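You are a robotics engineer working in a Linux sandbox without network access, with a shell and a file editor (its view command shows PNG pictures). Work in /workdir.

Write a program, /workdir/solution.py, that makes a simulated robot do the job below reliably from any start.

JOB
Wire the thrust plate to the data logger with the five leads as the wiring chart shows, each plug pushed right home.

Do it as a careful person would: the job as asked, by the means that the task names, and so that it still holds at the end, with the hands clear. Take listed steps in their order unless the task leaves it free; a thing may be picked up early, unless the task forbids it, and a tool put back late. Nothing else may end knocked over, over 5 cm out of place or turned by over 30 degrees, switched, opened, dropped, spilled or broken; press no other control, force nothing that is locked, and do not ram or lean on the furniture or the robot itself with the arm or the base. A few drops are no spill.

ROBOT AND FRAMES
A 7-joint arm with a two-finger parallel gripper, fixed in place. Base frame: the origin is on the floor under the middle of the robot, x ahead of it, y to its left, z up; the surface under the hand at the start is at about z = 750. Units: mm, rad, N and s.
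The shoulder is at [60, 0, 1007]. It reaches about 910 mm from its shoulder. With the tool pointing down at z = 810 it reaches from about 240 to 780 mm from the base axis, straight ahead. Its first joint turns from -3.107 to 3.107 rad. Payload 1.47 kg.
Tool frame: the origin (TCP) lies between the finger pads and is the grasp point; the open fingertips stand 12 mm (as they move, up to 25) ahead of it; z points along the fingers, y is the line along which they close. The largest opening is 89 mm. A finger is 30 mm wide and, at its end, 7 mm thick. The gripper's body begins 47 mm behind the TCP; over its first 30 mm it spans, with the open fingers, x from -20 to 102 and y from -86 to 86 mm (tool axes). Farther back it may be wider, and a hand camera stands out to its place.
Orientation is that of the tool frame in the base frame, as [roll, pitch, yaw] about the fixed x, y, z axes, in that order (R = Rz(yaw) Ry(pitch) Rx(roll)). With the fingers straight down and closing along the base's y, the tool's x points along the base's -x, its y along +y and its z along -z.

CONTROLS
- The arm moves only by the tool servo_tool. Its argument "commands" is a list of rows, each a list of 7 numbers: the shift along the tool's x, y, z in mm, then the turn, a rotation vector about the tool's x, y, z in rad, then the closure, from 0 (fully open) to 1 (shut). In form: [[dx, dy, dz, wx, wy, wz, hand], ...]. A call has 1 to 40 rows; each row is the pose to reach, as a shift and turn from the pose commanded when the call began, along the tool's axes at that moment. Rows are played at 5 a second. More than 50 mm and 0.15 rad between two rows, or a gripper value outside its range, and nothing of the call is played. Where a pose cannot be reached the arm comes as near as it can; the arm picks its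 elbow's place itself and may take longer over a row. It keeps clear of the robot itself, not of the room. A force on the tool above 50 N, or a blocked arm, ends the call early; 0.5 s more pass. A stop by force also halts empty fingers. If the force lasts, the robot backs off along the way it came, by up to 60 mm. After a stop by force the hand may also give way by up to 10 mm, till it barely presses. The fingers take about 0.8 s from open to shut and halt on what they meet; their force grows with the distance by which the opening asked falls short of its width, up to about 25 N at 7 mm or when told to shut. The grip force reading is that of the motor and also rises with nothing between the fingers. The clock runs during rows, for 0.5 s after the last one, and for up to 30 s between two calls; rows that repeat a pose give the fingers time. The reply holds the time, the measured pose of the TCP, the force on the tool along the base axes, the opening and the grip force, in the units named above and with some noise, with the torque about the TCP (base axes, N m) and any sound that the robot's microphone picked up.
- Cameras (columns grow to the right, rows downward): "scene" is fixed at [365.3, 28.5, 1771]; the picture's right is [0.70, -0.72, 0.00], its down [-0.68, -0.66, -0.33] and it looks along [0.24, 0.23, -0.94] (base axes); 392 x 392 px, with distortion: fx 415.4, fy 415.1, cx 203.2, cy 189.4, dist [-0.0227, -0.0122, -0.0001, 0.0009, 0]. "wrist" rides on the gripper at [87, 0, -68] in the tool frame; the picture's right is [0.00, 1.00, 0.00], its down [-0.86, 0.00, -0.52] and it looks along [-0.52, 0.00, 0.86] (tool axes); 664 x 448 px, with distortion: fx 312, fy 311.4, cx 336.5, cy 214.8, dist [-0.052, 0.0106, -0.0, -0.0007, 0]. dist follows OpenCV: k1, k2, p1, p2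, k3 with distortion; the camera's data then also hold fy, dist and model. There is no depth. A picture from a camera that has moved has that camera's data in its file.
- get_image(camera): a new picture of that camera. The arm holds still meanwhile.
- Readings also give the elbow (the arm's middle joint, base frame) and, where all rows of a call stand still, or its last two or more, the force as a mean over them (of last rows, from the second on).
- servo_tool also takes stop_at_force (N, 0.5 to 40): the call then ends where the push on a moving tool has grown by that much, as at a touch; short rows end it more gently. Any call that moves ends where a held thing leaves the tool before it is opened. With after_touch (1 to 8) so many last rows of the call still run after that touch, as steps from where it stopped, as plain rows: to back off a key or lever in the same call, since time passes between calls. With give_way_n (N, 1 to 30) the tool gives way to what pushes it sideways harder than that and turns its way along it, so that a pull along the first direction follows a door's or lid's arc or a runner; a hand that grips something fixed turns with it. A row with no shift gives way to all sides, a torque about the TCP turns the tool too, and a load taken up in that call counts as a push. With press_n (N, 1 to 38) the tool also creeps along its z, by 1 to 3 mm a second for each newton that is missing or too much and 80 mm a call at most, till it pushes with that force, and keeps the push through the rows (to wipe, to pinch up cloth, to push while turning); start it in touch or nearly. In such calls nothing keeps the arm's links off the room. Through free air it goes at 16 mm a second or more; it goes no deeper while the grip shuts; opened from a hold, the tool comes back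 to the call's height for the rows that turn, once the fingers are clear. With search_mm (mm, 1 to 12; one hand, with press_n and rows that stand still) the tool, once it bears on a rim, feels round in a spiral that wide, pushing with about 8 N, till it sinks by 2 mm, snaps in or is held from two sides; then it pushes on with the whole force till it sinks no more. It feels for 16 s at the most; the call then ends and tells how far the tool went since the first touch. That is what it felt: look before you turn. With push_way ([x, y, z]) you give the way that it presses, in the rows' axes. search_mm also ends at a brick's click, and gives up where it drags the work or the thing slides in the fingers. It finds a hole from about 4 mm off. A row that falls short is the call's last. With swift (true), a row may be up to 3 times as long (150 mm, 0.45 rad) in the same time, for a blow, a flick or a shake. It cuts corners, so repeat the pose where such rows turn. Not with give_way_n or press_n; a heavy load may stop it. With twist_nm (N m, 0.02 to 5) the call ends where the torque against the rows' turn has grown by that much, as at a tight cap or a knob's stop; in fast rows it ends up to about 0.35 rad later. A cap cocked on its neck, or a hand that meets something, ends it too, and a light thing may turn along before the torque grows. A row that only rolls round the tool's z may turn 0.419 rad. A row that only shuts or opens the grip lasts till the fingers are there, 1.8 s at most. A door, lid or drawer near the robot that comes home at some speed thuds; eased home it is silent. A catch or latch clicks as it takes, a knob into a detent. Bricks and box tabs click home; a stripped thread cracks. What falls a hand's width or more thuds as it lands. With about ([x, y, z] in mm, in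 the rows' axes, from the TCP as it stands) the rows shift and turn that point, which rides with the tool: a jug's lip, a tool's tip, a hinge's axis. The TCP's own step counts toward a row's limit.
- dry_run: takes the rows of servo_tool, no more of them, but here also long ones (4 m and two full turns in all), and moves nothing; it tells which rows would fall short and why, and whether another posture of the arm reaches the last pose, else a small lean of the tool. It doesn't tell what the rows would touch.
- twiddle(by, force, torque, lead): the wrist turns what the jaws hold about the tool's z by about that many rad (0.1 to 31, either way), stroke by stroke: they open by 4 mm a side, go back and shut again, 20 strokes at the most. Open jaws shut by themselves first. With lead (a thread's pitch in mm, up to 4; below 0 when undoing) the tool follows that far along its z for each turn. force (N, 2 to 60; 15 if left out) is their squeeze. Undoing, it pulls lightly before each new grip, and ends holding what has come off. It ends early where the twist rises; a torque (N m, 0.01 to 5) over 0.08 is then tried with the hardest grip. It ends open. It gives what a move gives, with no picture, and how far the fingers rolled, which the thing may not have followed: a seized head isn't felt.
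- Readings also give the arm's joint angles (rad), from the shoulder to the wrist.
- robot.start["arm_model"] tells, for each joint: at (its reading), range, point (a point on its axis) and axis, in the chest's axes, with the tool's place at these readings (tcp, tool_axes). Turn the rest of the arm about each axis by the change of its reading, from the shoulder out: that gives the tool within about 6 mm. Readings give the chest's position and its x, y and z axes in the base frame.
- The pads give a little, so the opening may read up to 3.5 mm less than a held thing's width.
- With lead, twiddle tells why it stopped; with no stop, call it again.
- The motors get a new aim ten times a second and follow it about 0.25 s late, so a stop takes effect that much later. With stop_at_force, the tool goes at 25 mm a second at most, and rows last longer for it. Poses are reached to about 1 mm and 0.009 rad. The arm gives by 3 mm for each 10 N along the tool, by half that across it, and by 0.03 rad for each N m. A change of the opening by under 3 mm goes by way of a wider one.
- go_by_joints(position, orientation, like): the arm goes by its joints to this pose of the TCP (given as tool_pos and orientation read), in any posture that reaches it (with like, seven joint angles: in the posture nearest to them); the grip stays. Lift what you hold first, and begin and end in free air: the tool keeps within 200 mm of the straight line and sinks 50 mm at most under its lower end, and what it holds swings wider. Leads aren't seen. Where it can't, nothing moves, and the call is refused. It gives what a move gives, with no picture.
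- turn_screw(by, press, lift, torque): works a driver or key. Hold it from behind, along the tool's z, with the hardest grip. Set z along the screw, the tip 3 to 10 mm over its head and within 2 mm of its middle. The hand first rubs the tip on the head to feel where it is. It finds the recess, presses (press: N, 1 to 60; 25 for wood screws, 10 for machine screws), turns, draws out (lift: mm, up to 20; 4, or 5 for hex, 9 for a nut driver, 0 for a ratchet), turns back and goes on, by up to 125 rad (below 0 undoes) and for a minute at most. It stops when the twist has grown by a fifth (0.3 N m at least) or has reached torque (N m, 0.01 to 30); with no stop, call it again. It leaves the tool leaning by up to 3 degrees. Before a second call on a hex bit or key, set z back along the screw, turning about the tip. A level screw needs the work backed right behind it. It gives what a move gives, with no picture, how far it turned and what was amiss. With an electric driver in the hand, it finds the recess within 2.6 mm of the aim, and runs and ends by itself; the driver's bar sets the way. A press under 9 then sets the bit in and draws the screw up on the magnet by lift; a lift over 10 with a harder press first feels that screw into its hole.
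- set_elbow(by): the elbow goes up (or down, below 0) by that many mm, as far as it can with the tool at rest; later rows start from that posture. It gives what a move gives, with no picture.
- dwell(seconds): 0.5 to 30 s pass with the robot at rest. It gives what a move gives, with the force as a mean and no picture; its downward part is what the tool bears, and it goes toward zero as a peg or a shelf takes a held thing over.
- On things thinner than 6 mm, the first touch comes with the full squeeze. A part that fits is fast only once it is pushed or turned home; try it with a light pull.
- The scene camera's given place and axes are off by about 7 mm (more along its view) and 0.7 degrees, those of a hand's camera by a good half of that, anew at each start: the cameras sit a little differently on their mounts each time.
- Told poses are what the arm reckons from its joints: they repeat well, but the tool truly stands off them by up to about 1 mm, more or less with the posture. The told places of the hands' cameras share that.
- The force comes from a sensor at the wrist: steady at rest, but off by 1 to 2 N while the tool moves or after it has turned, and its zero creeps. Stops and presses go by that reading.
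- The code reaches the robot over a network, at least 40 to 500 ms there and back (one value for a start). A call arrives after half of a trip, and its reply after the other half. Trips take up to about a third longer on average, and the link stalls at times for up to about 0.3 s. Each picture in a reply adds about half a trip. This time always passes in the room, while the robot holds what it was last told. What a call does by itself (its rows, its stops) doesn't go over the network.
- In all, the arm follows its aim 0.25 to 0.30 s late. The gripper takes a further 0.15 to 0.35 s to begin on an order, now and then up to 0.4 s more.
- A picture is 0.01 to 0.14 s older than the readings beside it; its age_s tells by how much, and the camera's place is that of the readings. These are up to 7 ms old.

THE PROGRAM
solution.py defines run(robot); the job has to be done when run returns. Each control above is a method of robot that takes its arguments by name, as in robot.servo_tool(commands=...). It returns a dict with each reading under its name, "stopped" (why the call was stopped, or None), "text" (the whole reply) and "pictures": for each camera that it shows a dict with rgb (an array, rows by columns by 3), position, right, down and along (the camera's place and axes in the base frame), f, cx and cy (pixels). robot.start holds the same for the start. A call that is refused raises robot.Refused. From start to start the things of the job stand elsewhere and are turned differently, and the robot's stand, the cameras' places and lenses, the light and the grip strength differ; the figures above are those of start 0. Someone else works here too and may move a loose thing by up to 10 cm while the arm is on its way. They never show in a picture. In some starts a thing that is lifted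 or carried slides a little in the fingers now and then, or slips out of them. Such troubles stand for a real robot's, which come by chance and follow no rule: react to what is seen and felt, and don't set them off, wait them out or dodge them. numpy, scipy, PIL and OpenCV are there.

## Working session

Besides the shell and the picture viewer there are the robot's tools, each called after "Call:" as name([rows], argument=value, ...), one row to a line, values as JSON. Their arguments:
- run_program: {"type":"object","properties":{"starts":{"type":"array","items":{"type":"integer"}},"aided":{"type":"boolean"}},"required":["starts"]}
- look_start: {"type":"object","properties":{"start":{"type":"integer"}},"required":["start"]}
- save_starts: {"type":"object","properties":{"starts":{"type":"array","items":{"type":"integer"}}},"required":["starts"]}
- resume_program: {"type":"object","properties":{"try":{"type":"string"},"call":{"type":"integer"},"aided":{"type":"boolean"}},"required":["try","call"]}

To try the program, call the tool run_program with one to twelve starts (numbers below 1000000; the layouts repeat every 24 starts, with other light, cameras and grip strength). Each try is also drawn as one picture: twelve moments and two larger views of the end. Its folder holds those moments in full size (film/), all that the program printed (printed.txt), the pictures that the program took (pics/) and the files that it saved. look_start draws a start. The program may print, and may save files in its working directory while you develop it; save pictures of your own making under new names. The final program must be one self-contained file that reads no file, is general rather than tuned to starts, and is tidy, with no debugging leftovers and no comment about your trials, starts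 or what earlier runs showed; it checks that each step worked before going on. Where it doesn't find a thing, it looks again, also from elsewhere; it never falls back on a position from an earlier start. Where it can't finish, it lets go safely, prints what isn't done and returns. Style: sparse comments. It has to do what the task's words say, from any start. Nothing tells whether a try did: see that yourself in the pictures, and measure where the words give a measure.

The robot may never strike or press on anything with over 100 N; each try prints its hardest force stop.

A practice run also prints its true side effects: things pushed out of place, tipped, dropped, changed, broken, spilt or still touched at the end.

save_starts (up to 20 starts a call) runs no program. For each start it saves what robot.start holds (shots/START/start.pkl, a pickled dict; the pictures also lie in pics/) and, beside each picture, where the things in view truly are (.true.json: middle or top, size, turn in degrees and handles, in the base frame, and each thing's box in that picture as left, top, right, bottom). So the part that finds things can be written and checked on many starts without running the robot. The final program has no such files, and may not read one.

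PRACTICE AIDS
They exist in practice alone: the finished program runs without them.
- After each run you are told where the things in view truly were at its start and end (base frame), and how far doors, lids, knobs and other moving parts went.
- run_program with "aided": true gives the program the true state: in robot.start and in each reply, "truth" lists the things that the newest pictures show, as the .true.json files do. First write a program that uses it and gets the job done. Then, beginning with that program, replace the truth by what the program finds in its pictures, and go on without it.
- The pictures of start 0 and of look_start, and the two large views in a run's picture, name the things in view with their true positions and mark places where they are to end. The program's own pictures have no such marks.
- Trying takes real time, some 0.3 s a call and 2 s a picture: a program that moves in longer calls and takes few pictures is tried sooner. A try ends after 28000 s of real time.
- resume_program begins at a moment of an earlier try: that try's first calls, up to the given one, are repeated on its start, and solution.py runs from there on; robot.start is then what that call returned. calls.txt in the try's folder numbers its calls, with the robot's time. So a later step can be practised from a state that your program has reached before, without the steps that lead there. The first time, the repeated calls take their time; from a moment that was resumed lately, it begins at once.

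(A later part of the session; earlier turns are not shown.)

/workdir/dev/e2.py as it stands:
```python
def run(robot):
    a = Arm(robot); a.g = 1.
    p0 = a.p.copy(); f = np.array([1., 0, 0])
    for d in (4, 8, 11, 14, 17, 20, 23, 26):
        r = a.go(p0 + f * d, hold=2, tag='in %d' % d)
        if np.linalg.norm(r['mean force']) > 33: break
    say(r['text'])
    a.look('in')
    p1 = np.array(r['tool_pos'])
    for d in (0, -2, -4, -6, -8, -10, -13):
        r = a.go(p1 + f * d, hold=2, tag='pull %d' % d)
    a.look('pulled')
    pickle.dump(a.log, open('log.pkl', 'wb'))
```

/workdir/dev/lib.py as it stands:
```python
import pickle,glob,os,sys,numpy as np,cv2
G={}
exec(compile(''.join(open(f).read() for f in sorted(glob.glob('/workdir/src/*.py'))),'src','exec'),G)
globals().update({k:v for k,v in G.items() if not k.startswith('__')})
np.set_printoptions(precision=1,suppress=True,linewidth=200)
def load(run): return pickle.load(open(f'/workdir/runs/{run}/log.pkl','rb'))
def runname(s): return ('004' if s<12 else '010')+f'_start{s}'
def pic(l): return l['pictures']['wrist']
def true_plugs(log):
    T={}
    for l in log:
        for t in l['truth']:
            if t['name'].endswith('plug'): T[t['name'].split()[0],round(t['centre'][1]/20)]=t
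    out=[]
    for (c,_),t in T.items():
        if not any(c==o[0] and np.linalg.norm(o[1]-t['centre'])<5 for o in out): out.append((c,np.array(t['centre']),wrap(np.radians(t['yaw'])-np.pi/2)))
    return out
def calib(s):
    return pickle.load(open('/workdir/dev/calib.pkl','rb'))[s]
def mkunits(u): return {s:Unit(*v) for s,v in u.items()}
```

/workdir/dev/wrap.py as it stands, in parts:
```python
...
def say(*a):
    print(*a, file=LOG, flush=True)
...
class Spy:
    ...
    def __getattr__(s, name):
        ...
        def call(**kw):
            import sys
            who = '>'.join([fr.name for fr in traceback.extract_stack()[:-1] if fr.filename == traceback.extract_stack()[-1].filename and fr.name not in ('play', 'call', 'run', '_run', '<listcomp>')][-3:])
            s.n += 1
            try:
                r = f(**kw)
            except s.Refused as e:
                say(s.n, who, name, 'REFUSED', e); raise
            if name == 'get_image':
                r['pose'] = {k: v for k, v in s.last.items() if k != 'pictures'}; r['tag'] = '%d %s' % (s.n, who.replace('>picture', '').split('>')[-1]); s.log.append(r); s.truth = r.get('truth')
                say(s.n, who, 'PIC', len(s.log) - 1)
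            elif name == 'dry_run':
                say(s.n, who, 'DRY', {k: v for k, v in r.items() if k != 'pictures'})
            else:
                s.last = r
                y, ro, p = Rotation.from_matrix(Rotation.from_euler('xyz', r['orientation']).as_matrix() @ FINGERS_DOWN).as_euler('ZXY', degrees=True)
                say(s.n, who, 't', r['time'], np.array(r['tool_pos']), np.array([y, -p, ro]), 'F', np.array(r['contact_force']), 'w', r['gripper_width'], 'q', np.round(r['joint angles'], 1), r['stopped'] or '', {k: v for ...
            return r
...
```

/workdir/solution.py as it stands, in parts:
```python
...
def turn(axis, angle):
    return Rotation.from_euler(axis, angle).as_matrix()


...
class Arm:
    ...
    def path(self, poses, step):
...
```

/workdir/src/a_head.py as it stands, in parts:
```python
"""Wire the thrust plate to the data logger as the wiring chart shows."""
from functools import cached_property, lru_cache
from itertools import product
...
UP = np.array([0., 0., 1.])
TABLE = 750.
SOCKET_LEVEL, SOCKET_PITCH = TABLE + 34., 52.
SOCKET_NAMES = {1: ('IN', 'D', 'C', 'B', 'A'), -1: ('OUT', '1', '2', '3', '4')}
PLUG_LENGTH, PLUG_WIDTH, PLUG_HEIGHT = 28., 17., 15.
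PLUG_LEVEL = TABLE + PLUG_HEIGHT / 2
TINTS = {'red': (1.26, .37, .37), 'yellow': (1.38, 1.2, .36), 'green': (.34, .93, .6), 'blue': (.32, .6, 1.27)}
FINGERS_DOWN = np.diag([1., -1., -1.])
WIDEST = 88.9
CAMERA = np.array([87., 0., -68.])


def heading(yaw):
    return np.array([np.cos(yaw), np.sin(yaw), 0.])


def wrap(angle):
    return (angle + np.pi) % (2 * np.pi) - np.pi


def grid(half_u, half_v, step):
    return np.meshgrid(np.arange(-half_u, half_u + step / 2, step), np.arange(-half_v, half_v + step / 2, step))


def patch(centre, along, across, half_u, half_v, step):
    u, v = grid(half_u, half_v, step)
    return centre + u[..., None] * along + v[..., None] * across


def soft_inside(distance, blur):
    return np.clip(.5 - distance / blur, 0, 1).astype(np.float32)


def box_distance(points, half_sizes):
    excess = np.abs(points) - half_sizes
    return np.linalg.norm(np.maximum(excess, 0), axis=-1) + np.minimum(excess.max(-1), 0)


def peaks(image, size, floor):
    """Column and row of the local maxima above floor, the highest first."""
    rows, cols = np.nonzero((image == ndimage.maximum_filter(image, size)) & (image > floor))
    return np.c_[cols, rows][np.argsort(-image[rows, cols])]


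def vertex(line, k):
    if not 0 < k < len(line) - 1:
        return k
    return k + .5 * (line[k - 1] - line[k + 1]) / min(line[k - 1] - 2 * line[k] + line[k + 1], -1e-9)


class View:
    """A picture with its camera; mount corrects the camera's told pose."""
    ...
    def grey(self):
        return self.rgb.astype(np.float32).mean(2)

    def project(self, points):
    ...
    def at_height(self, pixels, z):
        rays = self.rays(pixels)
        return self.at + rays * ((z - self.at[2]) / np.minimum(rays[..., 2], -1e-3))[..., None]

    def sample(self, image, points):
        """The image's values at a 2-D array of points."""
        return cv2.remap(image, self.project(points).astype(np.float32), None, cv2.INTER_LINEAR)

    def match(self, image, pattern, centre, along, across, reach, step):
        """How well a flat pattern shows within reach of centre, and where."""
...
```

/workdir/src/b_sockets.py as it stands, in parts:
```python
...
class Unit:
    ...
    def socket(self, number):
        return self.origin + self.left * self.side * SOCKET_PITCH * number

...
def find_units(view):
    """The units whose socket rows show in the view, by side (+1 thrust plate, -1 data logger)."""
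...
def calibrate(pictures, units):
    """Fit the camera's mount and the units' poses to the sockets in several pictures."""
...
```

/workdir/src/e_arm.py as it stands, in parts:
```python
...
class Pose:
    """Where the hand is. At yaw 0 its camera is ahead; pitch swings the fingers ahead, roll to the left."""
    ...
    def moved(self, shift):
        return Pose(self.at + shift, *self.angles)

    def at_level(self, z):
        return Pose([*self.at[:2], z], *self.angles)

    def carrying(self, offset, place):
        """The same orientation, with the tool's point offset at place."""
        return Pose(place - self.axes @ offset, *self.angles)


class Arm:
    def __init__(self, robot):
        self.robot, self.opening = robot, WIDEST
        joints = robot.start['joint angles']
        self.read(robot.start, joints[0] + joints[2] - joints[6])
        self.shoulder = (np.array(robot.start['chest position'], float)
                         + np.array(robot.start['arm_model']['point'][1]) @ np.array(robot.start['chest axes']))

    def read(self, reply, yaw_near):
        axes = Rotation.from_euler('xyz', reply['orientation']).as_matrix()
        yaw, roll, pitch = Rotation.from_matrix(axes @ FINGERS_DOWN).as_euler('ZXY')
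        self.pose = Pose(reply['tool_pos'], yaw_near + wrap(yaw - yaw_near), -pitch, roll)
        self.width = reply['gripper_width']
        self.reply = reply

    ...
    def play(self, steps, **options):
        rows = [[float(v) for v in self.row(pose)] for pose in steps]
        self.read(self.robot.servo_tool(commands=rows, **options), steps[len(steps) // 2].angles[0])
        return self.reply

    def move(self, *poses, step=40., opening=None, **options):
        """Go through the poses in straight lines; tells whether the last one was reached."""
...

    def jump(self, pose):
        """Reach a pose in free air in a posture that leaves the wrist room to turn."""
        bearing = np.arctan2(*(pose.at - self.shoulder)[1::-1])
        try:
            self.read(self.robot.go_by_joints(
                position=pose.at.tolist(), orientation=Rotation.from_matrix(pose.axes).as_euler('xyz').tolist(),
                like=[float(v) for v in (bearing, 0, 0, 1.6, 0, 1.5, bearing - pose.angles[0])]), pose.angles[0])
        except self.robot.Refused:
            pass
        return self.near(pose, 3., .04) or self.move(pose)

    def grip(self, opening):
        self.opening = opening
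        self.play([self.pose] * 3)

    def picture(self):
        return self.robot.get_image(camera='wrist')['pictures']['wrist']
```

View /workdir/view/maps.png

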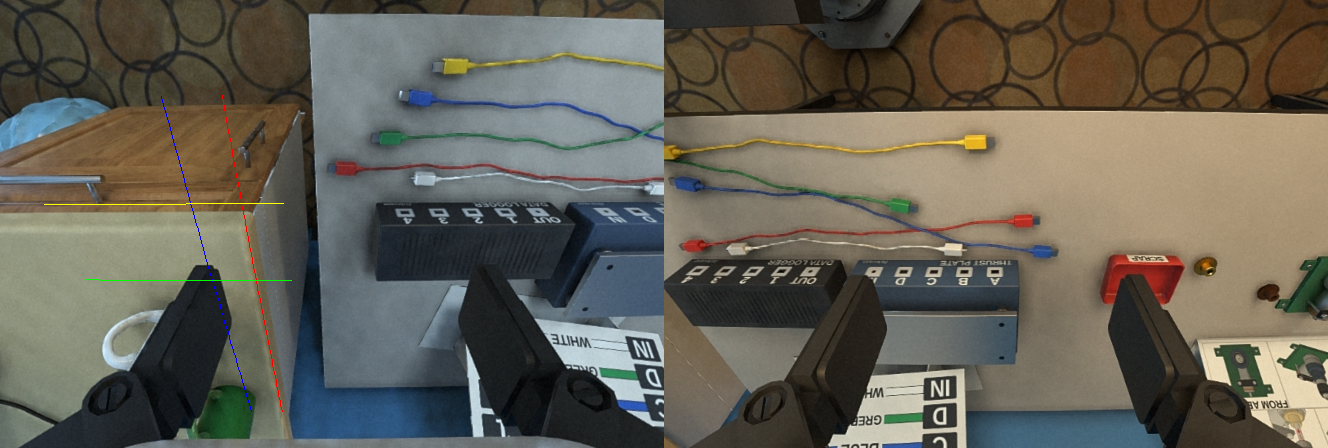

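```bash
cd /workdir && cat > src/d_plugs.py <<'E'


# Plugs and cables

def chroma(rgb):
    rgb = np.asarray(rgb, np.float32)
    return (rgb - rgb.mean(-1, keepdims=True)) / (rgb.sum(-1, keepdims=True) + .25)


@lru_cache
def plug_pattern(step, front):
    """A plug's body and neck from above, from 33 mm behind the body's middle to front."""
    u, v = grid((front + 33) / 2, 15, step)
    u = u + (front - 33) / 2
    body = np.maximum(np.abs(u) - PLUG_LENGTH / 2, np.abs(v) - PLUG_WIDTH / 2)
    tail = np.maximum(u, np.abs(v) - np.interp(u, [-26, -25, -14], [2., 2.8, 4.2]))
    return soft_inside(np.minimum(body, tail), 2.5)


class Plug:
    """The middle of a plug's body and the way its tip points."""

    def __init__(self, colour, at, yaw, score=1.):
        self.colour, self.at, self.yaw, self.score = colour, np.array(at, float), wrap(yaw), score
        self.along, self.across = heading(yaw), heading(yaw + np.pi / 2)

    def distance(self, points):
        """How far points are from the plug and from the space under it."""
        local = (np.asarray(points) - self.at) @ np.array([self.along, self.across, UP]).T
        local[..., 2] = np.maximum(local[..., 2], 0)
        return np.minimum(box_distance(local, (PLUG_LENGTH / 2, PLUG_WIDTH / 2, PLUG_HEIGHT / 2)),
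                          box_distance(local, (26, 5, 4.5)))


class TableView(View):
    """A view of the table in front of the units, with a map of each lead's colour."""

    def __init__(self, picture, mount, bench):
        super().__init__(picture, mount)
        height, width = self.grey.shape
        corners = np.dstack(np.meshgrid(np.arange(.5, width, 2), np.arange(.5, height, 2)))
        ground = self.at_height(corners, TABLE)
        depth, side = bench.depth(ground), np.abs(bench.side(ground))
        free = (bench.distance(ground) > 0) & (depth > -90) & (depth < 350)
        self.free, top = (cv2.resize(mask.astype(np.uint8), (width, height)) > 0
                          for mask in (free, free & (depth > 10) & (depth < 220) & (side < 340)))
        top &= self.grey > 60
        light = self.rgb / np.median(self.rgb[top if top.any() else self.grey > 0], 0).astype(np.float32)
        tint, level = chroma(light), light.mean(2)
        strength, lit = np.linalg.norm(tint, axis=2), np.clip(light.max(2) * 6 - 1.5, 0, 1)
        self.maps = {}
        for colour, rgb in TINTS.items():
            ideal = chroma(rgb)
            share = tint @ ideal / np.linalg.norm(ideal)
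            off = np.sqrt(np.maximum(strength ** 2 - share ** 2, 0))
            self.maps[colour] = np.clip((share - off) / np.linalg.norm(ideal) * (1 + 1.2 * level) - .2, 0, 1) * lit
        self.scale = self.K[0, 0] / (self.at[2] - TABLE)
        self.plain = (self.free & (strength < .045) & (level > .4)).astype(np.float32)
        size = (int(45 * self.scale) | 1,) * 2
        total, weight = (cv2.blur(cv2.blur(image, size), size) + .01 for image in (level * self.plain, self.plain))
        self.maps['white'] = np.clip((light.min(2) * weight / total - 1.02) / .28, 0, 1)

    def share(self, plug):
        return float(self.sample(self.maps[plug.colour], patch(plug.at, plug.along, plug.across, 11, 6, 1.)).mean())

    def others(self, colour, points):
        """Whether leads of other colours show at a 2-D array of points."""
        return np.any([self.sample(image, points) > (.75 if name == 'white' else .5)
                       for name, image in self.maps.items() if name != colour], 0) & self.on_table(points)

    def on_table(self, points):
        return self.sample(self.free.astype(np.uint8), points) > 0

    def fit(self, colour, image, at, yaws, reach, step, front=21):
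        back = (33 - front) / 2
        fits = [self.match(image, plug_pattern(step, front), at - back * heading(yaw), heading(yaw),
                           heading(yaw + np.pi / 2), reach, step) for yaw in yaws]
        scores = [score for score, _ in fits]
        k = int(np.argmax(scores))
        yaw = np.interp(vertex(scores, k), range(len(yaws)), yaws)
        return Plug(colour, fits[k][1] + back * heading(yaws[k]), yaw, scores[k])

    def trace(self, plug, length):
        """Points 5 mm apart along the plug's cable, and how well the cable shows at each."""
        at, yaw = plug.at - 25 * plug.along, plug.yaw + np.pi
        points, values = [], []
        for _ in range(int(length / 5)):
            at[2] = max(at[2] - .7, TABLE + 2)
            turns = np.linspace(-.6, .6, 25)
            rays = at + np.array([heading(yaw + t) for t in turns])[:, None] * np.arange(2, 13.)[:, None]
            seen = self.sample(self.maps[plug.colour], rays).mean(1)
            k = np.argmax(ndimage.gaussian_filter1d(seen, 1.5) - .25 * turns ** 2)
            yaw += turns[k]
            at = at + 5 * heading(yaw)
            points.append(at.copy())
            values.append(seen[k])
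        return np.array(points), np.array(values)

    def plugs(self, colour):
        """What looks like a plug of this colour lying on the table, the likeliest first."""
        image = self.maps[colour] * self.free
        blobs = cv2.GaussianBlur(image, (0, 0), 5 * self.scale) - cv2.GaussianBlur(image, (0, 0), 16 * self.scale)
        found = []
        for pixel in peaks(blobs, int(20 * self.scale) | 1, .22)[:12]:
            at = self.at_height(pixel, PLUG_LEVEL + 2)
            if self.sample(self.plain, patch(at, heading(0), heading(np.pi / 2), 32, 32, 2.)).mean() < .2:
                continue
            rough = self.fit(colour, image, at, np.arange(24) * np.pi / 12, 9, 1.5)
            if rough.score > .55:
                ways = [self.fit(colour, image, rough.at, yaw + np.linspace(-.24, .24, 9), 3, .75)
                        for yaw in (rough.yaw, rough.yaw + np.pi)]
                plug = max(ways, key=lambda way: way.score + .25 * self.trace(way, 25)[1].mean())
                if plug.score > (.75 if colour == 'white' else .66) and self.share(plug) > .4:
                    plug.at[2] = PLUG_LEVEL
                    found.append(plug)
        found.sort(key=lambda plug: -plug.score)
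        return [plug for k, plug in enumerate(found)
                if all(np.linalg.norm(plug.at - other.at) > 16 for other in found[:k])]

    def gap(self, home):
        """How far short of home a plug sits in its socket; None if none shows there."""
        plug = self.fit(home.colour, self.maps[home.colour], home.at - 5 * home.along + 2 * UP,
                        home.yaw + np.linspace(-.12, .12, 5), 10.5, .75, 6)
        shift = plug.at - home.at
        if plug.score > .65 and abs(shift @ home.across) < 4 and -4 < -shift @ home.along < 13:
            return float(-shift @ home.along)
        return None
E
cat >> src/b_sockets.py <<'E'


class Bench:
    """The two units; depth counts from their faces towards the robot, side to the left of the gap between them."""

    def __init__(self, units):
        self.units = units
        self.middle = (units[1].origin + units[-1].origin) / 2
        self.yaw = (units[1].yaw + units[-1].yaw) / 2
        self.inward, self.left = heading(self.yaw), heading(self.yaw + np.pi / 2)

    def depth(self, points):
        return (self.middle - points) @ self.inward

    def side(self, points):
        return (points - self.middle) @ self.left

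    def point(self, depth, side, z):
        return np.r_[(self.middle - depth * self.inward + side * self.left)[:2], z]

    def distance(self, points):
        return np.minimum(*(unit.distance(points) for unit in self.units.values()))
E
cat > src/f_plan.py <<'E'


# Grasps

@lru_cache
def hand_points(opening):
    """Points on the fingers, their links and the camera, in the tool's axes."""
    points = [(x, y, z) for x in (30, 66, 102) for y in (-45, 0, 45) for z in (-47, -62, -77)]
    for back in range(0, 100, 4):
        thick = np.interp(back, [0, 8, 42, 48, 60, 72, 100], [7, 14, 14, 21, 37, 45, 55])
        points += [(x * (15 if back < 42 else 20), way * (opening / 2 + y), FINGERTIP - back)
                   for x in (-1, -.5, 0, .5, 1) for way in (-1, 1) for y in (0, thick)]
    return np.array(points)


def clearance(pose, opening, things):
    points = pose.at + hand_points(opening) @ pose.axes.T
    near = [thing for thing in things if isinstance(thing, Bench) or np.linalg.norm(thing.at - pose.at) < 110]
    return min([float(thing.distance(points).min()) for thing in near], default=50.)


class Grasp:
    """A pose that takes a plug; nose is the front of the plug's body in the tool's axes once it is held."""

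    def __init__(self, pose, opening, centre, along, cost=0.):
        self.pose, self.opening, self.cost = pose, opening, cost
        self.nose = (centre + along * PLUG_LENGTH / 2 - pose.at) @ pose.axes * [1, 0, 1]

    def placing(self, plug):
        """The pose that brings the held plug to where the given one is."""
        return Pose(plug.at, plug.yaw, self.pose.angles[1]).carrying(self.nose, plug.at + plug.along * PLUG_LENGTH / 2)


def straddle(plug, yaw, pitch, roll, height):
    """The pose with the fingers beside the plug's body, the middle of their ends at that height."""
    ahead = min(12, 8 + 12 * np.sin(pitch)) - 15 * np.cos(pitch)
    return Pose(plug.at, yaw, pitch, roll).carrying([0, 0, FINGERTIP], np.r_[(plug.at + ahead * plug.along)[:2], height])


def lowest_height(view, plug, pose, opening):
    """How low the fingers' ends may go over the table and the cables, and how much cable lies under them."""
    x, y = np.meshgrid(np.linspace(-16, 16, 17), np.outer([-1, 1], np.linspace(PLUG_WIDTH / 2 + 1, opening / 2 + 8, 9)))
    ends = x[..., None] * pose.axes[:, 0] + y[..., None] * pose.axes[:, 1]
    under = (pose.at + FINGERTIP * pose.axes[:, 2] + ends) * [1, 1, 0] + (TABLE + 3) * UP
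    cable = view.others(plug.colour, under)
    return TABLE + float(np.max(np.where(cable, 4.3, 1.7) - ends[..., 2])), float(cable.mean())


def pad_area(pitch, bite):
    """How much of a plug's side the pad covers, when the middle of its end is bite below the plug's top."""
    along = np.linspace(-15, 15, 31) * np.cos(pitch)
    on_body = np.abs(along + min(12, 8 + 12 * np.sin(pitch)) - 15 * np.cos(pitch)) < PLUG_LENGTH / 2
    return float((np.clip(bite - along * np.tan(pitch), 0, PLUG_HEIGHT) * on_body).sum() * np.cos(pitch))


def plan_grasp(arm, view, bench, plug, home, neighbours):
    """The best grasp of a lying plug that also reaches its socket, or None."""
    yaw, best = arm.within_turn(plug.at, plug.yaw), None
    away = np.sign(plug.across @ bench.inward) or 1.
    for pitch, lean, opening in product((.04, .17, .3, .45, .6), (0, .1, .18, .25, .31, .37, -.15), (27, 23)):
        roll = lean * away
        cost = 9 * lean ** 2 + 2 * abs(lean) + 1.5 * abs(pitch - .17) + .6 * (opening < 25)
        if best and cost > best.cost:
            continue
        height, cable = lowest_height(view, plug, straddle(plug, yaw, pitch, roll, TABLE), opening)
        pose = straddle(plug, yaw, pitch, roll, height)
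        rise = (PLUG_HEIGHT * np.cos(roll) + PLUG_WIDTH * abs(np.sin(roll))) / 2
        grasp = Grasp(pose, opening, np.r_[plug.at[:2], TABLE + rise], plug.along)
        area = pad_area(pitch, TABLE + rise + PLUG_HEIGHT / 2 - height)
        stretch = max(arm.stretch(pose), arm.stretch(grasp.placing(home)))
        fixed = min(clearance(pose, opening, [bench]), clearance(grasp.placing(home), 27, [bench]) + 2)
        loose = clearance(pose, opening, neighbours)
        if area > 90 and stretch < -3 and fixed > .5 and loose > -1.5:
            grasp.cost = (cost + 250 / area + 3 * cable + 4 * np.exp(-fixed / 3) + 2 * np.exp(-loose / 3)
                          + 2 * np.exp(stretch / 10))
            best = grasp if not best or grasp.cost < best.cost else best
    return best


def covered(view, plug, homes):
    """Whether another cable lies across the plug, or hangs from a socket over the place of the fingers."""
    if .07 < view.others(plug.colour, patch(plug.at + 7 * UP, plug.along, plug.across, 12, 6, 1.)).mean() < .6:
        return True
    around = patch(plug.at - 5 * plug.along + 12 * UP, plug.along, plug.across, 15, 19, 1.)
    for home in homes:
        raised = np.linalg.norm(around - home.at, axis=-1) < 75
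        if home.colour != plug.colour and (raised & (view.sample(view.maps[home.colour], around) > .75)).sum() > 25:
            return True
    return False


def plan_pinch(arm, view, bench, plug, neighbours):
    """The pose that takes the plug's cable at the nearest free stretch, or None."""
    points, seen = view.trace(plug, 260)
    for k in range(2, len(points) - 3):
        if seen[max(k - 6, 0):k + 1].max() < .3:
            break
        along = points[k - 2] - points[k + 2]
        yaw = np.arctan2(along[1], along[0])
        pose = Pose(np.r_[points[k, :2], TABLE + FINGERTIP], arm.within_turn(points[k], yaw))
        under = patch(points[k], heading(yaw), heading(yaw + np.pi / 2), 17, 12, 1.)
        if (seen[k - 2:k + 3].min() > .4 and view.others(plug.colour, under).mean() < .02 and arm.stretch(pose) < -8
                and clearance(pose, 18, [bench, plug, *neighbours]) > 2):
            return pose
    return None
E
python3 - <<'E'
s=open('/workdir/src/a_head.py').read()
s=s.replace("WIDEST = 88.9\n","WIDEST, FINGERTIP = 88.9, 24.7\n").replace("28., 17., 15.","29., 17., 15.")
s=s.replace("from functools import","from collections import Counter\nfrom functools import")
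open('/workdir/src/a_head.py','w').write(s)
s=open('/workdir/src/e_arm.py').read()
s=s.replace('''    def jump(self, pose):
        """Reach a pose in free air in a posture that leaves the wrist room to turn."""
        bearing = np.arctan2(*(pose.at - self.shoulder)[1::-1])
''','''    def bearing(self, at):
        return np.arctan2(at[1] - self.shoulder[1], at[0] - self.shoulder[0])

    def within_turn(self, at, yaw):
        """The same heading, counted the way round that the wrist can turn."""
        return self.bearing(at) + wrap(yaw - self.bearing(at))

    def stretch(self, pose):
        """By how much the wrist would lie beyond the arm's reach."""
        wrist = pose.at - 247 * pose.axes[:, 2] - self.shoulder
        along = wrist @ pose.axes[:, 2]
        return float(np.hypot(along, np.sqrt(max(wrist @ wrist - along ** 2, 0)) - 76)) - 645

    def jump(self, pose):
        """Reach a pose in free air in a posture that leaves the wrist room to turn."""
        bearing = self.bearing(pose.at)
''')
s=s.replace('''        self.opening = opening
        self.play([self.pose] * 3)
''','''        self.opening = opening
        self.play([self.pose] * 2)
        if opening > self.width + 3:
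            self.play([self.pose] * 3)

    def push(self, way, force, **options):
        return self.play([self.pose] * 2, press_n=force, push_way=(way @ self.pose.axes).tolist(), **options)
''')
open('/workdir/src/e_arm.py','w').write(s)
E
cat > src/c_chart.py <<'E'


def read_chart(view):
    return {'red': {1: 4, -1: 2}, 'yellow': {1: 3, -1: 1}, 'blue': {1: 2, -1: 4}, 'green': {1: 1, -1: 3}, 'white': {1: 0, -1: 0}}
E
cat > src/g_job.py <<'E'


# The job

class Job:
    CARRY = TABLE + 58

    def __init__(self, robot):
        self.arm = Arm(robot)
        self.bench = self.mount = None
        self.homes = {}
        self.tried, self.clicked, self.setbacks = set(), set(), Counter()
        self.gaps, self.loose = {}, []

    def survey(self):
        """Find the units, read the chart and fit the camera's mount."""
        arm = self.arm
        for x, y in ((420, 230), (340, 230), (420, 20), (420, 420), (500, 230), (380, -200)):
            arm.jump(Pose([x, y, TABLE + 370], np.pi))
            pictures = [arm.picture()]
            units = find_units(View(pictures[0]))
            if len(units) == 2:
                break
        else:
            return 'the thrust plate and the data logger were not found'
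        bench = Bench(units)
        for depth, side, pitch in ((40, 0, .7), (90, 0, .75), (20, -90, .7), (20, 90, .7), (0, 0, .5)):
            arm.move(Pose(bench.point(depth, side, TABLE + 360), bench.yaw + np.pi, -pitch))
            wiring = read_chart(View(arm.picture()))
            if wiring:
                break
        else:
            return 'the wiring chart could not be read'
        for further in (0, 25, 50):
            for depth, side, *angles in ((100, 130, np.pi, -.3), (100, -130, np.pi, -.3), (130, -40, np.pi / 2, .3, -.4)):
                arm.move(Pose(bench.point(depth + further, side, TABLE + 170), bench.yaw + angles[0], *angles[1:]))
                pictures.append(arm.picture())
            self.mount, fitted, sound = calibrate(pictures, units)
            if sound:
                break
        self.bench = Bench(fitted)
        for colour, side in product(wiring, fitted):
            unit = fitted[side]
            self.homes[colour, side] = Plug(colour, unit.socket(wiring[colour][side]) - unit.inward * PLUG_LENGTH / 2,
                                            unit.yaw)
        self.wiring = wiring
        return None

    def look(self):
        return TableView(self.arm.picture(), self.mount, self.bench)

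    def rise(self):
        """Draw the empty hand up clear of the work."""
        pose = self.arm.pose
        if pose.at[2] < TABLE + 110:
            self.arm.move(pose.at_level(TABLE + 125), step=25.)

    def overlook(self, depth, side, height):
        pose = Pose([0, 0, 0], self.bench.yaw, .35).carrying(CAMERA, self.bench.point(depth, side, TABLE + height))
        self.rise()
        if not self.arm.move(pose, opening=27) or abs(self.arm.reply['joint angles'][2]) > 1.3:
            self.arm.jump(pose)
        return self.look()

    def in_a_socket(self, view, plug):
        seen = view.at_height(view.project(plug.at + 2 * UP), SOCKET_LEVEL + 2)
        return any(colour == plug.colour and np.linalg.norm(seen - self.homes[colour, side].at) < 15 + gap
                   for (colour, side), gap in self.gaps.items())

    def take_stock(self):
        """Look until every plug is seen in its socket or on the table."""
        self.gaps, sighted = {}, []
        for place in ((115, 15, 440), (100, 170, 330), (100, -140, 330), (190, 0, 400), (70, 0, 300)):
            view = self.overlook(*place)
            for key in self.tried - set(self.gaps):
                gap = view.gap(self.homes[key])
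                if gap is not None:
                    self.gaps[key] = gap
            self.loose, missing = [], 0
            for colour in self.wiring:
                wanted = sum((colour, side) not in self.gaps for side in (1, -1))
                sighted += [(plug, view) for plug in view.plugs(colour)] if wanted else []
                plugs = []
                for plug, where in sorted(sighted, key=lambda item: -item[0].score):
                    if (plug.colour == colour and not self.in_a_socket(where, plug)
                            and all(np.linalg.norm(plug.at - other.at) > 22 for other, _ in plugs)):
                        plugs.append((plug, where))
                self.loose += plugs[:wanted]
                missing += wanted - sum(plug.score > .8 for plug, _ in plugs[:wanted])
            if not missing:
                break
        for key in self.clicked - set(self.gaps):
            ends = [plug for plug, _ in self.loose if plug.colour == key[0] and plug.score > .8]
            if len(ends) < sum((key[0], side) not in self.gaps for side in (1, -1)):
                self.gaps[key] = 0.
                self.loose = [item for item in self.loose if item[0].colour != key[0] or item[0] in ends]
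        self.clicked &= set(self.gaps)

    def undone(self):
        return [key for key in self.homes if self.gaps.get(key, np.inf) > (4.5 if key in self.clicked else 2.5)]

    def partner(self, plug):
        return next((item for item in self.loose if item[0].colour == plug.colour and item[0] is not plug), None)

    def socket_for(self, plug):
        free = [side for side in (1, -1) if (plug.colour, side) not in self.gaps]
        partner = self.partner(plug)
        lies = self.bench.side(plug.at) - (self.bench.side(partner[0].at) if partner else 0)
        return plug.colour, free[0] if len(free) == 1 or lies > 0 else free[-1]

    def neighbours(self, plug):
        return [other for other, _ in self.loose if other is not plug] + [self.homes[key] for key in self.gaps]

    def plan(self, view, plug, key, neighbours):
        if covered(view, plug, [self.homes[k] for k in self.gaps]) and self.setbacks[key] % 3 < 2:
            return None
        return plan_grasp(self.arm, view, self.bench, plug, self.homes[key], neighbours)

    def shading(self, plug, home):
        """How much a plug in this socket would hang over the plugs that still lie about."""
        return sum(np.exp(-((other.at - home.at) @ home.across / 50) ** 2)
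                   * np.interp(self.bench.depth(other.at), [70, 190], [8, 0])
                   for other, _ in self.loose if other is not plug)

    def next_step(self):
        """Do the most fitting thing next; tells whether there was any."""
        for key in self.undone():
            if key in self.gaps and self.setbacks[key] < PATIENCE:
                self.setbacks[key] += 1
                self.push_again(key)
                return True
        options = []
        for plug, view in self.loose:
            key = self.socket_for(plug)
            if self.setbacks[key] >= PATIENCE:
                continue
            grasp = self.plan(view, plug, key, self.neighbours(plug))
            cost = (self.shading(plug, self.homes[key]) + self.bench.depth(plug.at) / 25 + 3 * self.setbacks[key]
                    + (min(grasp.cost, 6) / 2 if grasp else 40) - 2 * ((key[0], -key[1]) in self.gaps))
            options.append((cost, plug, view, key))
        if not options:
            return False
        _, plug, view, key = min(options, key=lambda option: option[0])
        say('  CHOOSE', key, plug.at, np.degrees(plug.yaw).round(), 'of', [(o[3], round(o[0], 1)) for o in sorted(options, key=lambda o: o[0])[:4]])
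        if not self.connect(plug, view, key):
            self.setbacks[key] += 1
        return True

    def look_at(self, at, yaw):
        """A view from straight above a place on the table."""
        eye = np.r_[at[:2], TABLE + 220] - self.bench.inward * np.clip(30 - self.bench.depth(at), 0, 30)
        yaw = self.arm.within_turn(at, yaw)
        poses = [Pose(at, yaw, pitch).carrying(CAMERA, eye - back * heading(yaw) + pitch * 20 * UP)
                 for back in (0, 30) for pitch in (.2, .4, .6)]
        self.arm.move(next((pose for pose in poses if self.arm.stretch(pose) < -8), poses[-1]), opening=27)
        return self.look()

    def connect(self, sighted, overview, key):
        """Take a lying plug to its socket, or else move it to where it can be taken."""
        view = self.look_at(sighted.at, sighted.yaw)
        plugs = [plug for plug in view.plugs(key[0]) if np.linalg.norm(plug.at - sighted.at) < 20]
        if not plugs:
            return False
        plug, neighbours = plugs[0], self.neighbours(sighted)
        grasp = self.plan(view, plug, key, neighbours)
        say('  PLUG', plug.at, np.degrees(plug.yaw).round(1), round(plug.score, 2), grasp and (np.degrees(grasp.pose.angles), grasp.opening, grasp.nose, round(grasp.cost, 1)))
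        if not grasp or self.setbacks[key] % 3 == 2 and self.drag(sighted, overview):
            return not grasp and self.drag(sighted, overview) and False
        if not self.take(grasp):
            return False
        self.lift(grasp)
        partner = self.partner(sighted)
        if partner and not plan_grasp(self.arm, partner[1], self.bench, partner[0], self.homes[key[0], -key[1]], []):
            self.tow(grasp, plug, partner[0])
        if self.holding() and self.insert(grasp, key):
            return True
        self.put_down(grasp, plug)
        return False

    def holding(self):
        return PLUG_HEIGHT - 2 < self.arm.width < PLUG_WIDTH + 2

    def take(self, grasp):
        arm, pose = self.arm, grasp.pose
        if not arm.move(pose.at_level(TABLE + 120), opening=grasp.opening):
            return False
        arm.move(pose, step=5., stop_at_force=5)
        if not arm.near(pose, 3.5, .06):
            return False
        arm.grip(0)
        if not self.holding():
            arm.grip(grasp.opening)
            return False
        grasp.nose = (pose.at + pose.axes @ grasp.nose - arm.pose.at) @ arm.pose.axes * [1, 0, 1]
        return True

    def lift(self, grasp):
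        pose = self.arm.pose
        level = self.CARRY - (pose.axes @ grasp.nose)[2]
        out = self.bench.inward * np.clip(60 - self.bench.depth(pose.at), 0, 45) * (self.bench.distance(pose.at) < 60)
        self.arm.move(pose.moved(12 * UP), pose.moved(-out).at_level(level), step=20.)
        self.arm.picture()

    def tow(self, grasp, plug, other):
        """Draw the lead's other plug away from the units by pulling on the held one."""
        span = np.linalg.norm(plug.at - other.at) + 110
        depth = 205 - self.bench.depth(other.at)
        side = self.bench.side(other.at) + np.sign(self.bench.side(plug.at) - self.bench.side(other.at)) * np.sqrt(
            max(span ** 2 - depth ** 2, 0))
        place = self.bench.point(205, side, self.CARRY)
        yaw = np.arctan2(place[1] - other.at[1], place[0] - other.at[0])
        pose = grasp.placing(Plug(plug.colour, place, yaw))
        self.arm.move(pose.moved(-130 * heading(yaw)), step=25.)
        self.arm.move(pose, step=5., stop_at_force=6)

    def insert(self, grasp, key):
        arm, home = self.arm, self.homes[key]
        seated = grasp.placing(home)
        ready = seated.moved(-home.along * (TIP_LENGTH + 8))
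        above = ready.moved((self.CARRY - SOCKET_LEVEL) * UP - 22 * home.along)
        arm.move(above, step=25.)
        arm.picture()
        for rise in (0, -4, 4):
            if not self.holding() or not arm.move(ready.moved(rise * UP), step=15.):
                break
            self.tried.add(key)
            if self.push_home(key, seated, search_mm=5) or (seated.at - arm.pose.at) @ home.along < 4 and self.holding():
                arm.grip(27)
                self.retreat()
                return True
        arm.move(above, step=15.)
        return False

    def push_home(self, key, seated, **options):
        """Push the held plug along its socket; tells whether it clicked."""
        reply = self.arm.push(self.homes[key].along, 18, **options)
        say('  PUSH', key, 'off', self.arm.pose.at - seated.at, reply.get('heard'))
        if 'snap' in str(reply.get('heard')):
            self.clicked.add(key)
        return key in self.clicked

    def retreat(self):
        pose = self.arm.pose
        self.arm.move(pose.moved(-30 * pose.axes[:, 2]), pose.moved(-30 * pose.axes[:, 2]).at_level(TABLE + 125), step=20.)

    def push_again(self, key):
        """Take hold of a plug that sits short of home and push it."""
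        home = self.homes[key]
        plug = Plug(home.colour, home.at - home.along * (self.gaps[key] + 2), home.yaw)
        poses = [straddle(plug, home.yaw, pitch, 0, plug.at[2] - 3) for pitch in (.17, .3, .45, .6)]
        pose = next((pose for pose in poses if self.arm.stretch(pose) < -12), poses[-1])
        grasp = Grasp(pose, 27, plug.at + 2 * home.along, home.along)
        self.clicked.discard(key)
        self.rise()
        if self.take(grasp):
            self.push_home(key, grasp.placing(home), search_mm=3)
            self.arm.grip(27)
        else:
            self.tried.discard(key)
        self.retreat()

    def put_down(self, grasp, plug):
        """Lay a held plug back where it was, clear of the units, and open."""
        if self.holding():
            out = self.bench.inward * np.clip(65 - self.bench.depth(plug.at), 0, 65)
            pose = grasp.placing(Plug(plug.colour, plug.at - out + UP, plug.yaw))
            self.arm.move(pose.moved((self.CARRY - PLUG_LEVEL) * UP), step=25.)
            self.arm.move(pose, step=5., stop_at_force=4)
        self.arm.grip(27)

    def drag(self, plug, overview):
        """Pull a plug that can't be taken to another place by its cable."""
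        arm = self.arm
        pose = plan_pinch(arm, overview, self.bench, plug, self.neighbours(plug))
        say('  PINCH', pose and (pose.at, np.degrees(pose.angles)))
        if not pose:
            return False
        along, across = pose.axes[:, 0], pose.axes[:, 1]
        view = self.look_at(pose.at, pose.angles[0])
        stripe = soft_inside(np.abs(grid(10, 7, .5)[1]) - 2, 2.)
        score, at = view.match(view.maps[plug.colour], stripe, pose.at * [1, 1, 0] + (TABLE + 3) * UP, along, across, 7, .5)
        if score < .5:
            return False
        pose = pose.moved(across * ((at - pose.at) @ across))
        arm.move(pose.at_level(TABLE + 120), opening=18)
        arm.move(pose.moved(5 * UP), step=5., stop_at_force=5)
        if not arm.near(pose.moved(5 * UP), 3, .06):
            return False
        arm.move(pose.moved(-3 * UP), step=1., stop_at_force=2.5)
        arm.move(arm.pose.moved(.6 * UP))
        arm.grip(0)
        caught = 1 < arm.width < 6.5
        if caught:
            way = -along - self.bench.inward * np.interp(self.bench.depth(pose.at), [60, 170], [1, -.3])
            goal = arm.pose.moved(60 * way / np.linalg.norm(way))
            arm.move(arm.pose.moved(8 * UP), goal.moved(8 * UP), goal.moved(4 * UP), step=5., stop_at_force=6)
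        arm.grip(18)
        return caught

    def finish(self):
        """Let go and move the hand clear."""
        if self.arm.opening < 10:
            self.arm.move(self.arm.pose.at_level(min(self.arm.pose.at[2], TABLE + 30)), step=5., stop_at_force=4)
            self.arm.grip(27)
        self.rise()


def run(robot):
    job = Job(robot)
    trouble = job.survey()
    if trouble:
        print('Nothing is wired:', trouble)
        return
    job.take_stock()
    while job.undone() and job.next_step():
        job.take_stock()
        say('  STOCK', {k: round(g, 1) for k, g in job.gaps.items()}, [(p.colour, round(p.score, 2)) for p, _ in job.loose])
    job.finish()
    for colour, side in job.undone():
        print(f'Not done: the {colour} plug is not home in socket {SOCKET_NAMES[side][job.wiring[colour][side]]}.')
E
python3 - <<'E'
s=open('/workdir/src/a_head.py').read()
s=s.replace("PLUG_LEVEL =","TIP_LENGTH = 13.\nPLUG_LEVEL =").replace("CAMERA = np.array([87., 0., -68.])\n","CAMERA = np.array([87., 0., -68.])\nPATIENCE = 8\n")
open('/workdir/src/a_head.py','w').write(s)
s=open('/workdir/dev/wrap.py').read()
s=s.replace("'_run', '<listcomp>')][-3:]","'_run', '<listcomp>', 'next_step', 'look', 'picture')][-2:]").replace("who.replace('>picture', '').split('>')[-1]","who.split('>')[-1]")
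s=s.replace("say(s.n, who, 'PIC', len(s.log) - 1)","say(s.n, who, 'PIC', len(s.log) - 1)").replace("{k: v for k, v in r.items() if k != 'pictures'})","r['text'])")
open('/workdir/dev/wrap.py','w').write(s)
E
cat > dev/t9.py <<'E'
from lib import *
import time
class FakeArm(Arm):
    def __init__(s): s.shoulder=np.array([60,0,1007.])
arm=FakeArm()
W=read_chart(None)
for s in range(24):
    log=load(runname(s)); m,U=calib(s); U=mkunits(U); B=Bench(U)
    t=time.time(); v=TableView(pic(log[5 if s<12 else 7]),m,B); L=[p for c in W for p in v.plugs(c)[:2]]; t1=time.time()-t
    out=[]
    for p in L:
        side=1 if B.side(p.at)>0 else -1; u=U[side]; home=Plug(p.colour,u.socket(W[p.colour][side])-u.inward*14.5,u.yaw)
        g=plan_grasp(arm,v,B,p,home,[o for o in L if o is not p]); cov=covered(v,p,[])
        if not g or cov or g.cost>2.6 : out.append('%s%+d d%d %s%s'%(p.colour[0],side,B.depth(p.at),'COV ' if cov else '',g and 'p%.2f r%.2f w%d h%.1f c%.1f'%(*g.pose.angles[1:],g.opening,(g.pose.at+g.pose.axes[:,2]*24.7)[2]-750,g.cost)))
    print(s,len(L),'%.1f %.1f'%(t1,time.time()-t-t1),' | '.join(out))
E
cd dev && python3 t9.py
```

```text
0 10 3.5 1.2 r+1 d37 p0.17 r-0.25 w27 h9.6 c3.1 | w+1 d27 p0.17 r-0.25 w27 h10.4 c5.0 | w-1 d44 p0.04 r0.18 w27 h8.4 c2.9
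1 10 4.0 1.1 r+1 d51 p0.30 r-0.10 w27 h8.6 c2.8 | w-1 d38 p0.04 r0.25 w27 h7.6 c2.7
2 10 3.1 1.2 r+1 d47 p0.17 r-0.10 w27 h9.0 c4.0 | b+1 d62 p0.45 r-0.00 w27 h8.7 c3.4 | w-1 d26 p0.17 r0.31 w23 h10.2 c4.4 | w+1 d32 p0.04 r-0.25 w27 h10.2 c3.9
3 9 2.9 1.0 r+1 d34 p0.04 r-0.25 w27 h7.6 c3.0 | r-1 d41 p0.04 r0.18 w27 h6.2 c2.7 | y+1 d184 COV p0.04 r0.00 w27 h4.6 c2.0 | b+1 d148 p0.17 r0.15 w23 h7.3 c4.8 | w-1 d19 None
4 9 3.0 1.0 r-1 d101 p0.04 r-0.15 w23 h5.2 c3.3 | r+1 d-5 p0.30 r-0.25 w27 h11.6 c4.5 | w-1 d31 p0.04 r0.25 w27 h10.2 c3.9
5 9 3.0 1.0 r+1 d64 p0.30 r-0.00 w27 h6.4 c2.9 | w+1 d42 p0.04 r-0.18 w27 h8.8 c2.7
6 10 2.9 1.2 w-1 d27 p0.04 r0.31 w23 h8.3 c4.2
7 10 2.8 1.2 w-1 d49 p0.04 r0.10 w27 h6.9 c2.7 | w+1 d27 p0.04 r-0.31 w23 h8.3 c4.3
8 10 3.3 1.6 r+1 d29 p0.30 r-0.25 w23 h11.1 c4.9 | b-1 d156 p0.04 r0.18 w27 h6.2 c3.3 | g-1 d121 p0.17 r-0.15 w27 h7.6 c2.8 | w-1 d43 p0.04 r0.18 w27 h6.2 c2.9 | w+1 d12 None
9 10 3.1 1.2 r-1 d25 p0.04 r0.31 w23 h8.3 c4.8 | r+1 d28 p0.17 r-0.31 w27 h10.8 c4.3
10 10 3.2 1.3 r-1 d34 p0.04 r0.25 w27 h7.6 c3.0
11 10 3.1 1.2 y+1 d213 p0.17 r-0.10 w27 h6.5 c2.7 | b+1 d179 p0.04 r0.15 w27 h5.5 c3.1 | w-1 d34 p0.04 r0.25 w23 h7.1 c4.7
12 10 3.9 1.4 r+1 d32 p0.30 r-0.25 w27 h11.6 c4.4 | b-1 d142 p0.04 r0.18 w27 h6.2 c2.8 | w-1 d41 p0.04 r0.18 w27 h6.2 c2.7
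13 10 3.6 1.0 w+1 d37 p0.04 r-0.25 w23 h7.1 c3.3
14 10 2.4 1.2 r+1 d37 p0.04 r-0.31 w27 h8.9 c3.6 | r-1 d35 p0.04 r0.25 w27 h7.6 c2.7 | g-1 d123 p0.30 r0.00 w27 h6.4 c3.5
15 10 3.7 1.6 r-1 d35 p0.04 r0.25 w27 h7.6 c2.9 | w-1 d28 p0.04 r0.25 w27 h9.9 c4.7 | w+1 d28 p0.04 r-0.25 w27 h10.2 c4.6
16 10 3.0 1.6 r+1 d12 p0.45 r-0.18 w27 h12.4 c5.4 | w-1 d34 p0.04 r0.25 w27 h7.6 c3.6 | w+1 d10 None
17 10 3.1 1.5 w+1 d40 p0.04 r-0.18 w27 h6.2 c2.6
18 10 2.6 1.2 r+1 d83 p0.60 r-0.00 w27 h10.7 c3.9 | w-1 d37 p0.04 r0.25 w27 h7.6 c2.7
19 10 2.3 1.3 r+1 d66 p0.30 r-0.00 w27 h9.0 c3.1 | b+1 d77 p0.30 r-0.10 w27 h8.6 c2.9 | w+1 d38 p0.04 r-0.25 w27 h9.1 c3.8
20 10 3.1 1.2 r+1 d64 p0.30 r-0.10 w27 h8.6 c2.8 | w+1 d32 p0.04 r-0.25 w27 h9.6 c3.4
21 10 3.1 1.1 r+1 d42 p0.17 r-0.18 w27 h8.2 c2.7
22 10 2.9 1.5 r+1 d56 p0.30 r-0.10 w27 h8.6 c3.0 | b-1 d164 p0.04 r0.18 w27 h6.2 c2.7 | w-1 d47 p0.04 r0.18 w27 h8.4 c2.7 | w+1 d26 p0.17 r-0.31 w23 h10.2 c4.4
23 10 3.6 1.6 r+1 d28 p0.17 r-0.31 w27 h10.8 c4.0 | b+1 d161 p0.04 r-0.18 w27 h6.2 c3.0 | w-1 d18 None
```

```bash
cd /workdir && cat > dev/build.sh <<'E'
#!/bin/sh
# build.sh dev | final
cd /workdir
if [ "$1" = final ]; then cat src/*.py | grep -v "^ *say(" | grep -v "  # DEV$" > solution.py; else cat src/*.py dev/wrap.py > solution.py; fi
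cd /tmp && python3 -c "import sys; sys.dont_write_bytecode=True; sys.path.insert(0,'/workdir'); import solution" && wc -l /workdir/solution.py; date
E
chmod +x dev/build.sh; sed -i 's/^        self.arm.picture()$/        self.arm.picture()  # DEV/; s/^        arm.picture()$/        arm.picture()  # DEV/' src/g_job.py; rm -rf __pycache__; dev/build.sh dev
```

```text
947 /workdir/solution.py
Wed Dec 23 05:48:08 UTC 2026
```

Call:
run_program(starts=[10,16,23,9], aided=true)

```text
start 10: the program ran to its end; ended at 672 s after 227 calls; force stops 0; side effects: none; picture: runs/011_start10/film.png
truly, at the start (base frame, mm): white lead middle [522.0, 221.0, 753.0]; white plug middle [523.0, 414.0, 757.0], turned -180.0 degrees; white plug middle [519.0, 29.0, 757.0], turned -1.0 degrees; red lead middle [537.0, 234.0, 753.0]; red plug middle [525.0, 528.0, 757.0], turned -176.0 degrees; red plug middle [547.0, -60.0, 757.0], turned 2.0 degrees; green lead middle [466.0, 273.0, 753.0]; green plug middle [462.0, 508.0, 757.0], turned -179.0 degrees; green plug middle [469.0, 39.0, 757.0], turned 1.0 degrees; blue lead middle [430.0, 261.0, 753.0]; blue plug middle [414.0, 555.0, 757.0], turned -177.0 degrees; blue plug middle [445.0, -33.0, 757.0], turned 3.0 degrees; yellow lead middle [394.0, 198.0, 753.0]; yellow plug middle [395.0, 432.0, 757.0], turned 180.0 degrees; yellow plug middle [393.0, -37.0, 757.0], turned 0.0 degrees
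truly, at the end (base frame, mm): white lead middle [466.0, 232.0, 767.0]; white plug middle [567.0, 296.0, 784.0], turned 90.0 degrees; white plug middle [566.0, 184.0, 784.0], turned 90.0 degrees; red lead middle [464.0, 288.0, 762.0]; red plug middle [569.0, 504.0, 784.0], turned 90.0 degrees; red plug middle [568.0, 80.0, 784.0], turned 90.0 degrees; green lead middle [476.0, 185.0, 768.0]; green plug middle [568.0, 348.0, 784.0], turned 90.0 degrees; green plug middle [568.0, 28.0, 784.0], turned 90.0 degrees; blue lead middle [460.0, 186.0, 763.0]; blue plug middle [568.0, 400.0, 784.0], turned 90.0 degrees; blue plug middle [569.0, -24.0, 784.0], turned 90.0 degrees; yellow lead middle [475.0, 288.0, 773.0]; yellow plug middle [568.0, 452.0, 785.0], turned 90.0 degrees; yellow plug middle [568.0, 132.0, 784.0], turned 90.0 degrees
Not done: the yellow plug is not home in socket B.

start 16: the program ran to its end; ended at 614 s after 228 calls; force stops 0; side effects: none; picture: runs/011_start16/film.png
truly, at the start (base frame, mm): white lead middle [559.0, 242.0, 753.0]; white plug middle [573.0, 433.0, 757.0], turned 178.0 degrees; white plug middle [547.0, 50.0, 757.0], turned -1.0 degrees; red lead middle [536.0, 364.0, 753.0]; red plug middle [569.0, 657.0, 757.0], turned 174.0 degrees; red plug middle [504.0, 71.0, 757.0], turned -6.0 degrees; green lead middle [457.0, 357.0, 753.0]; green plug middle [471.0, 591.0, 757.0], turned 177.0 degrees; green plug middle [443.0, 123.0, 757.0], turned -3.0 degrees; blue lead middle [487.0, 307.0, 753.0]; blue plug middle [525.0, 599.0, 757.0], turned 173.0 degrees; blue plug middle [449.0, 15.0, 757.0], turned -7.0 degrees; yellow lead middle [368.0, 248.0, 753.0]; yellow plug middle [357.0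, 482.0, 757.0], turned -177.0 degrees; yellow plug middle [379.0, 14.0, 757.0], turned 3.0 degrees; mug middle [640.0, -270.0, 972.0], turned -120.0 degrees
truly, at the end (base frame, mm): white lead middle [467.0, 276.0, 767.0]; white plug middle [566.0, 346.0, 784.0], turned 90.0 degrees; white plug middle [567.0, 234.0, 784.0], turned 90.0 degrees; red lead middle [463.0, 341.0, 762.0]; red plug middle [569.0, 554.0, 784.0], turned 90.0 degrees; red plug middle [568.0, 130.0, 784.0], turned 90.0 degrees; green lead middle [475.0, 234.0, 771.0]; green plug middle [568.0, 398.0, 784.0], turned 91.0 degrees; green plug middle [569.0, 78.0, 784.0], turned 90.0 degrees; blue lead middle [460.0, 239.0, 763.0]; blue plug middle [569.0, 450.0, 784.0], turned 90.0 degrees; blue plug middle [568.0, 26.0, 784.0], turned 90.0 degrees; yellow lead middle [475.0, 339.0, 772.0]; yellow plug middle [569.0, 501.0, 784.0], turned 91.0 degrees; yellow plug middle [569.0, 182.0, 784.0], turned 90.0 degrees
Not done: the yellow plug is not home in socket B.

start 23: the program ran to its end; ended at 1404 s after 414 calls; force stops 0; side effects: none; picture: runs/011_start23/film.png
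truly, at the start (base frame, mm): white lead middle [521.0, 181.0, 755.0]; white plug middle [528.0, 372.0, 757.0], turned 176.0 degrees; white plug middle [564.0, 3.0, 758.0], turned 34.0 degrees; red lead middle [533.0, 208.0, 753.0]; red plug middle [553.0, 499.0, 757.0], turned 177.0 degrees; red plug middle [528.0, -83.0, 757.0], turned 1.0 degrees; green lead middle [455.0, 290.0, 753.0]; green plug middle [456.0, 524.0, 757.0], turned 180.0 degrees; green plug middle [455.0, 55.0, 757.0], turned 0.0 degrees; blue lead middle [431.0, 259.0, 753.0]; blue plug middle [421.0, 553.0, 757.0], turned -178.0 degrees; blue plug middle [441.0, -35.0, 757.0], turned 2.0 degrees; yellow lead middle [383.0, 229.0, 753.0]; yellow plug middle [369.0, 463.0, 757.0], turned -177.0 degrees; yellow plug middle [396.0, -5.0, 757.0], turned 3.0 degrees
truly, at the end (base frame, mm): white lead middle [469.0, 243.0, 765.0]; white plug middle [567.0, 296.0, 784.0], turned 89.0 degrees; white plug middle [567.0, 184.0, 784.0], turned 91.0 degrees; red lead middle [462.0, 295.0, 763.0]; red plug middle [568.0, 503.0, 784.0], turned 91.0 degrees; red plug middle [568.0, 80.0, 784.0], turned 89.0 degrees; green lead middle [475.0, 189.0, 770.0]; green plug middle [568.0, 348.0, 784.0], turned 90.0 degrees; green plug middle [568.0, 28.0, 785.0], turned 90.0 degrees; blue lead middle [460.0, 186.0, 764.0]; blue plug middle [568.0, 399.0, 784.0], turned 91.0 degrees; blue plug middle [568.0, -24.0, 785.0], turned 89.0 degrees; yellow lead middle [477.0, 289.0, 769.0]; yellow plug middle [569.0, 452.0, 784.0], turned 90.0 degrees; yellow plug middle [568.0, 132.0, 784.0], turned 90.0 degrees
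Not done: the yellow plug is not home in socket 1.
Not done: the yellow plug is not home in socket B.
Not done: the blue plug is not home in socket 4.

start 9: the program ran to its end; ended at 1175 s after 384 calls; force stops 0; side effects: none; picture: runs/011_start9/film.png
truly, at the start (base frame, mm): white lead middle [522.0, 265.0, 753.0]; white plug middle [518.0, 458.0, 757.0], turned -179.0 degrees; white plug middle [526.0, 73.0, 757.0], turned 1.0 degrees; red lead middle [555.0, 228.0, 753.0]; red plug middle [554.0, 522.0, 757.0], turned -180.0 degrees; red plug middle [557.0, -67.0, 757.0], turned 0.0 degrees; green lead middle [490.0, 229.0, 753.0]; green plug middle [459.0, 462.0, 757.0], turned -172.0 degrees; green plug middle [521.0, -3.0, 757.0], turned 8.0 degrees; blue lead middle [425.0, 288.0, 753.0]; blue plug middle [407.0, 566.0, 757.0], turned -167.0 degrees; blue plug middle [427.0, 8.0, 758.0], turned 15.0 degrees; yellow lead middle [418.0, 143.0, 754.0]; yellow plug middle [390.0, 372.0, 757.0], turned -167.0 degrees; yellow plug middle [419.0, -90.0, 757.0], turned 2.0 degrees
truly, at the end (base frame, mm): white lead middle [467.0, 230.0, 765.0]; white plug middle [567.0, 296.0, 784.0], turned 90.0 degrees; white plug middle [567.0, 183.0, 784.0], turned 91.0 degrees; red lead middle [473.0, 279.0, 762.0]; red plug middle [568.0, 504.0, 784.0], turned 90.0 degrees; red plug middle [568.0, 80.0, 784.0], turned 90.0 degrees; green lead middle [477.0, 190.0, 764.0]; green plug middle [568.0, 348.0, 784.0], turned 90.0 degrees; green plug middle [568.0, 28.0, 785.0], turned 90.0 degrees; blue lead middle [464.0, 182.0, 767.0]; blue plug middle [568.0, 399.0, 784.0], turned 91.0 degrees; blue plug middle [568.0, -24.0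, 785.0], turned 90.0 degrees; yellow lead middle [475.0, 286.0, 770.0]; yellow plug middle [568.0, 452.0, 784.0], turned 91.0 degrees; yellow plug middle [568.0, 132.0, 784.0], turned 90.0 degrees
Not done: the yellow plug is not home in socket 1.
Not done: the yellow plug is not home in socket B.
Not done: the blue plug is not home in socket 4.
```

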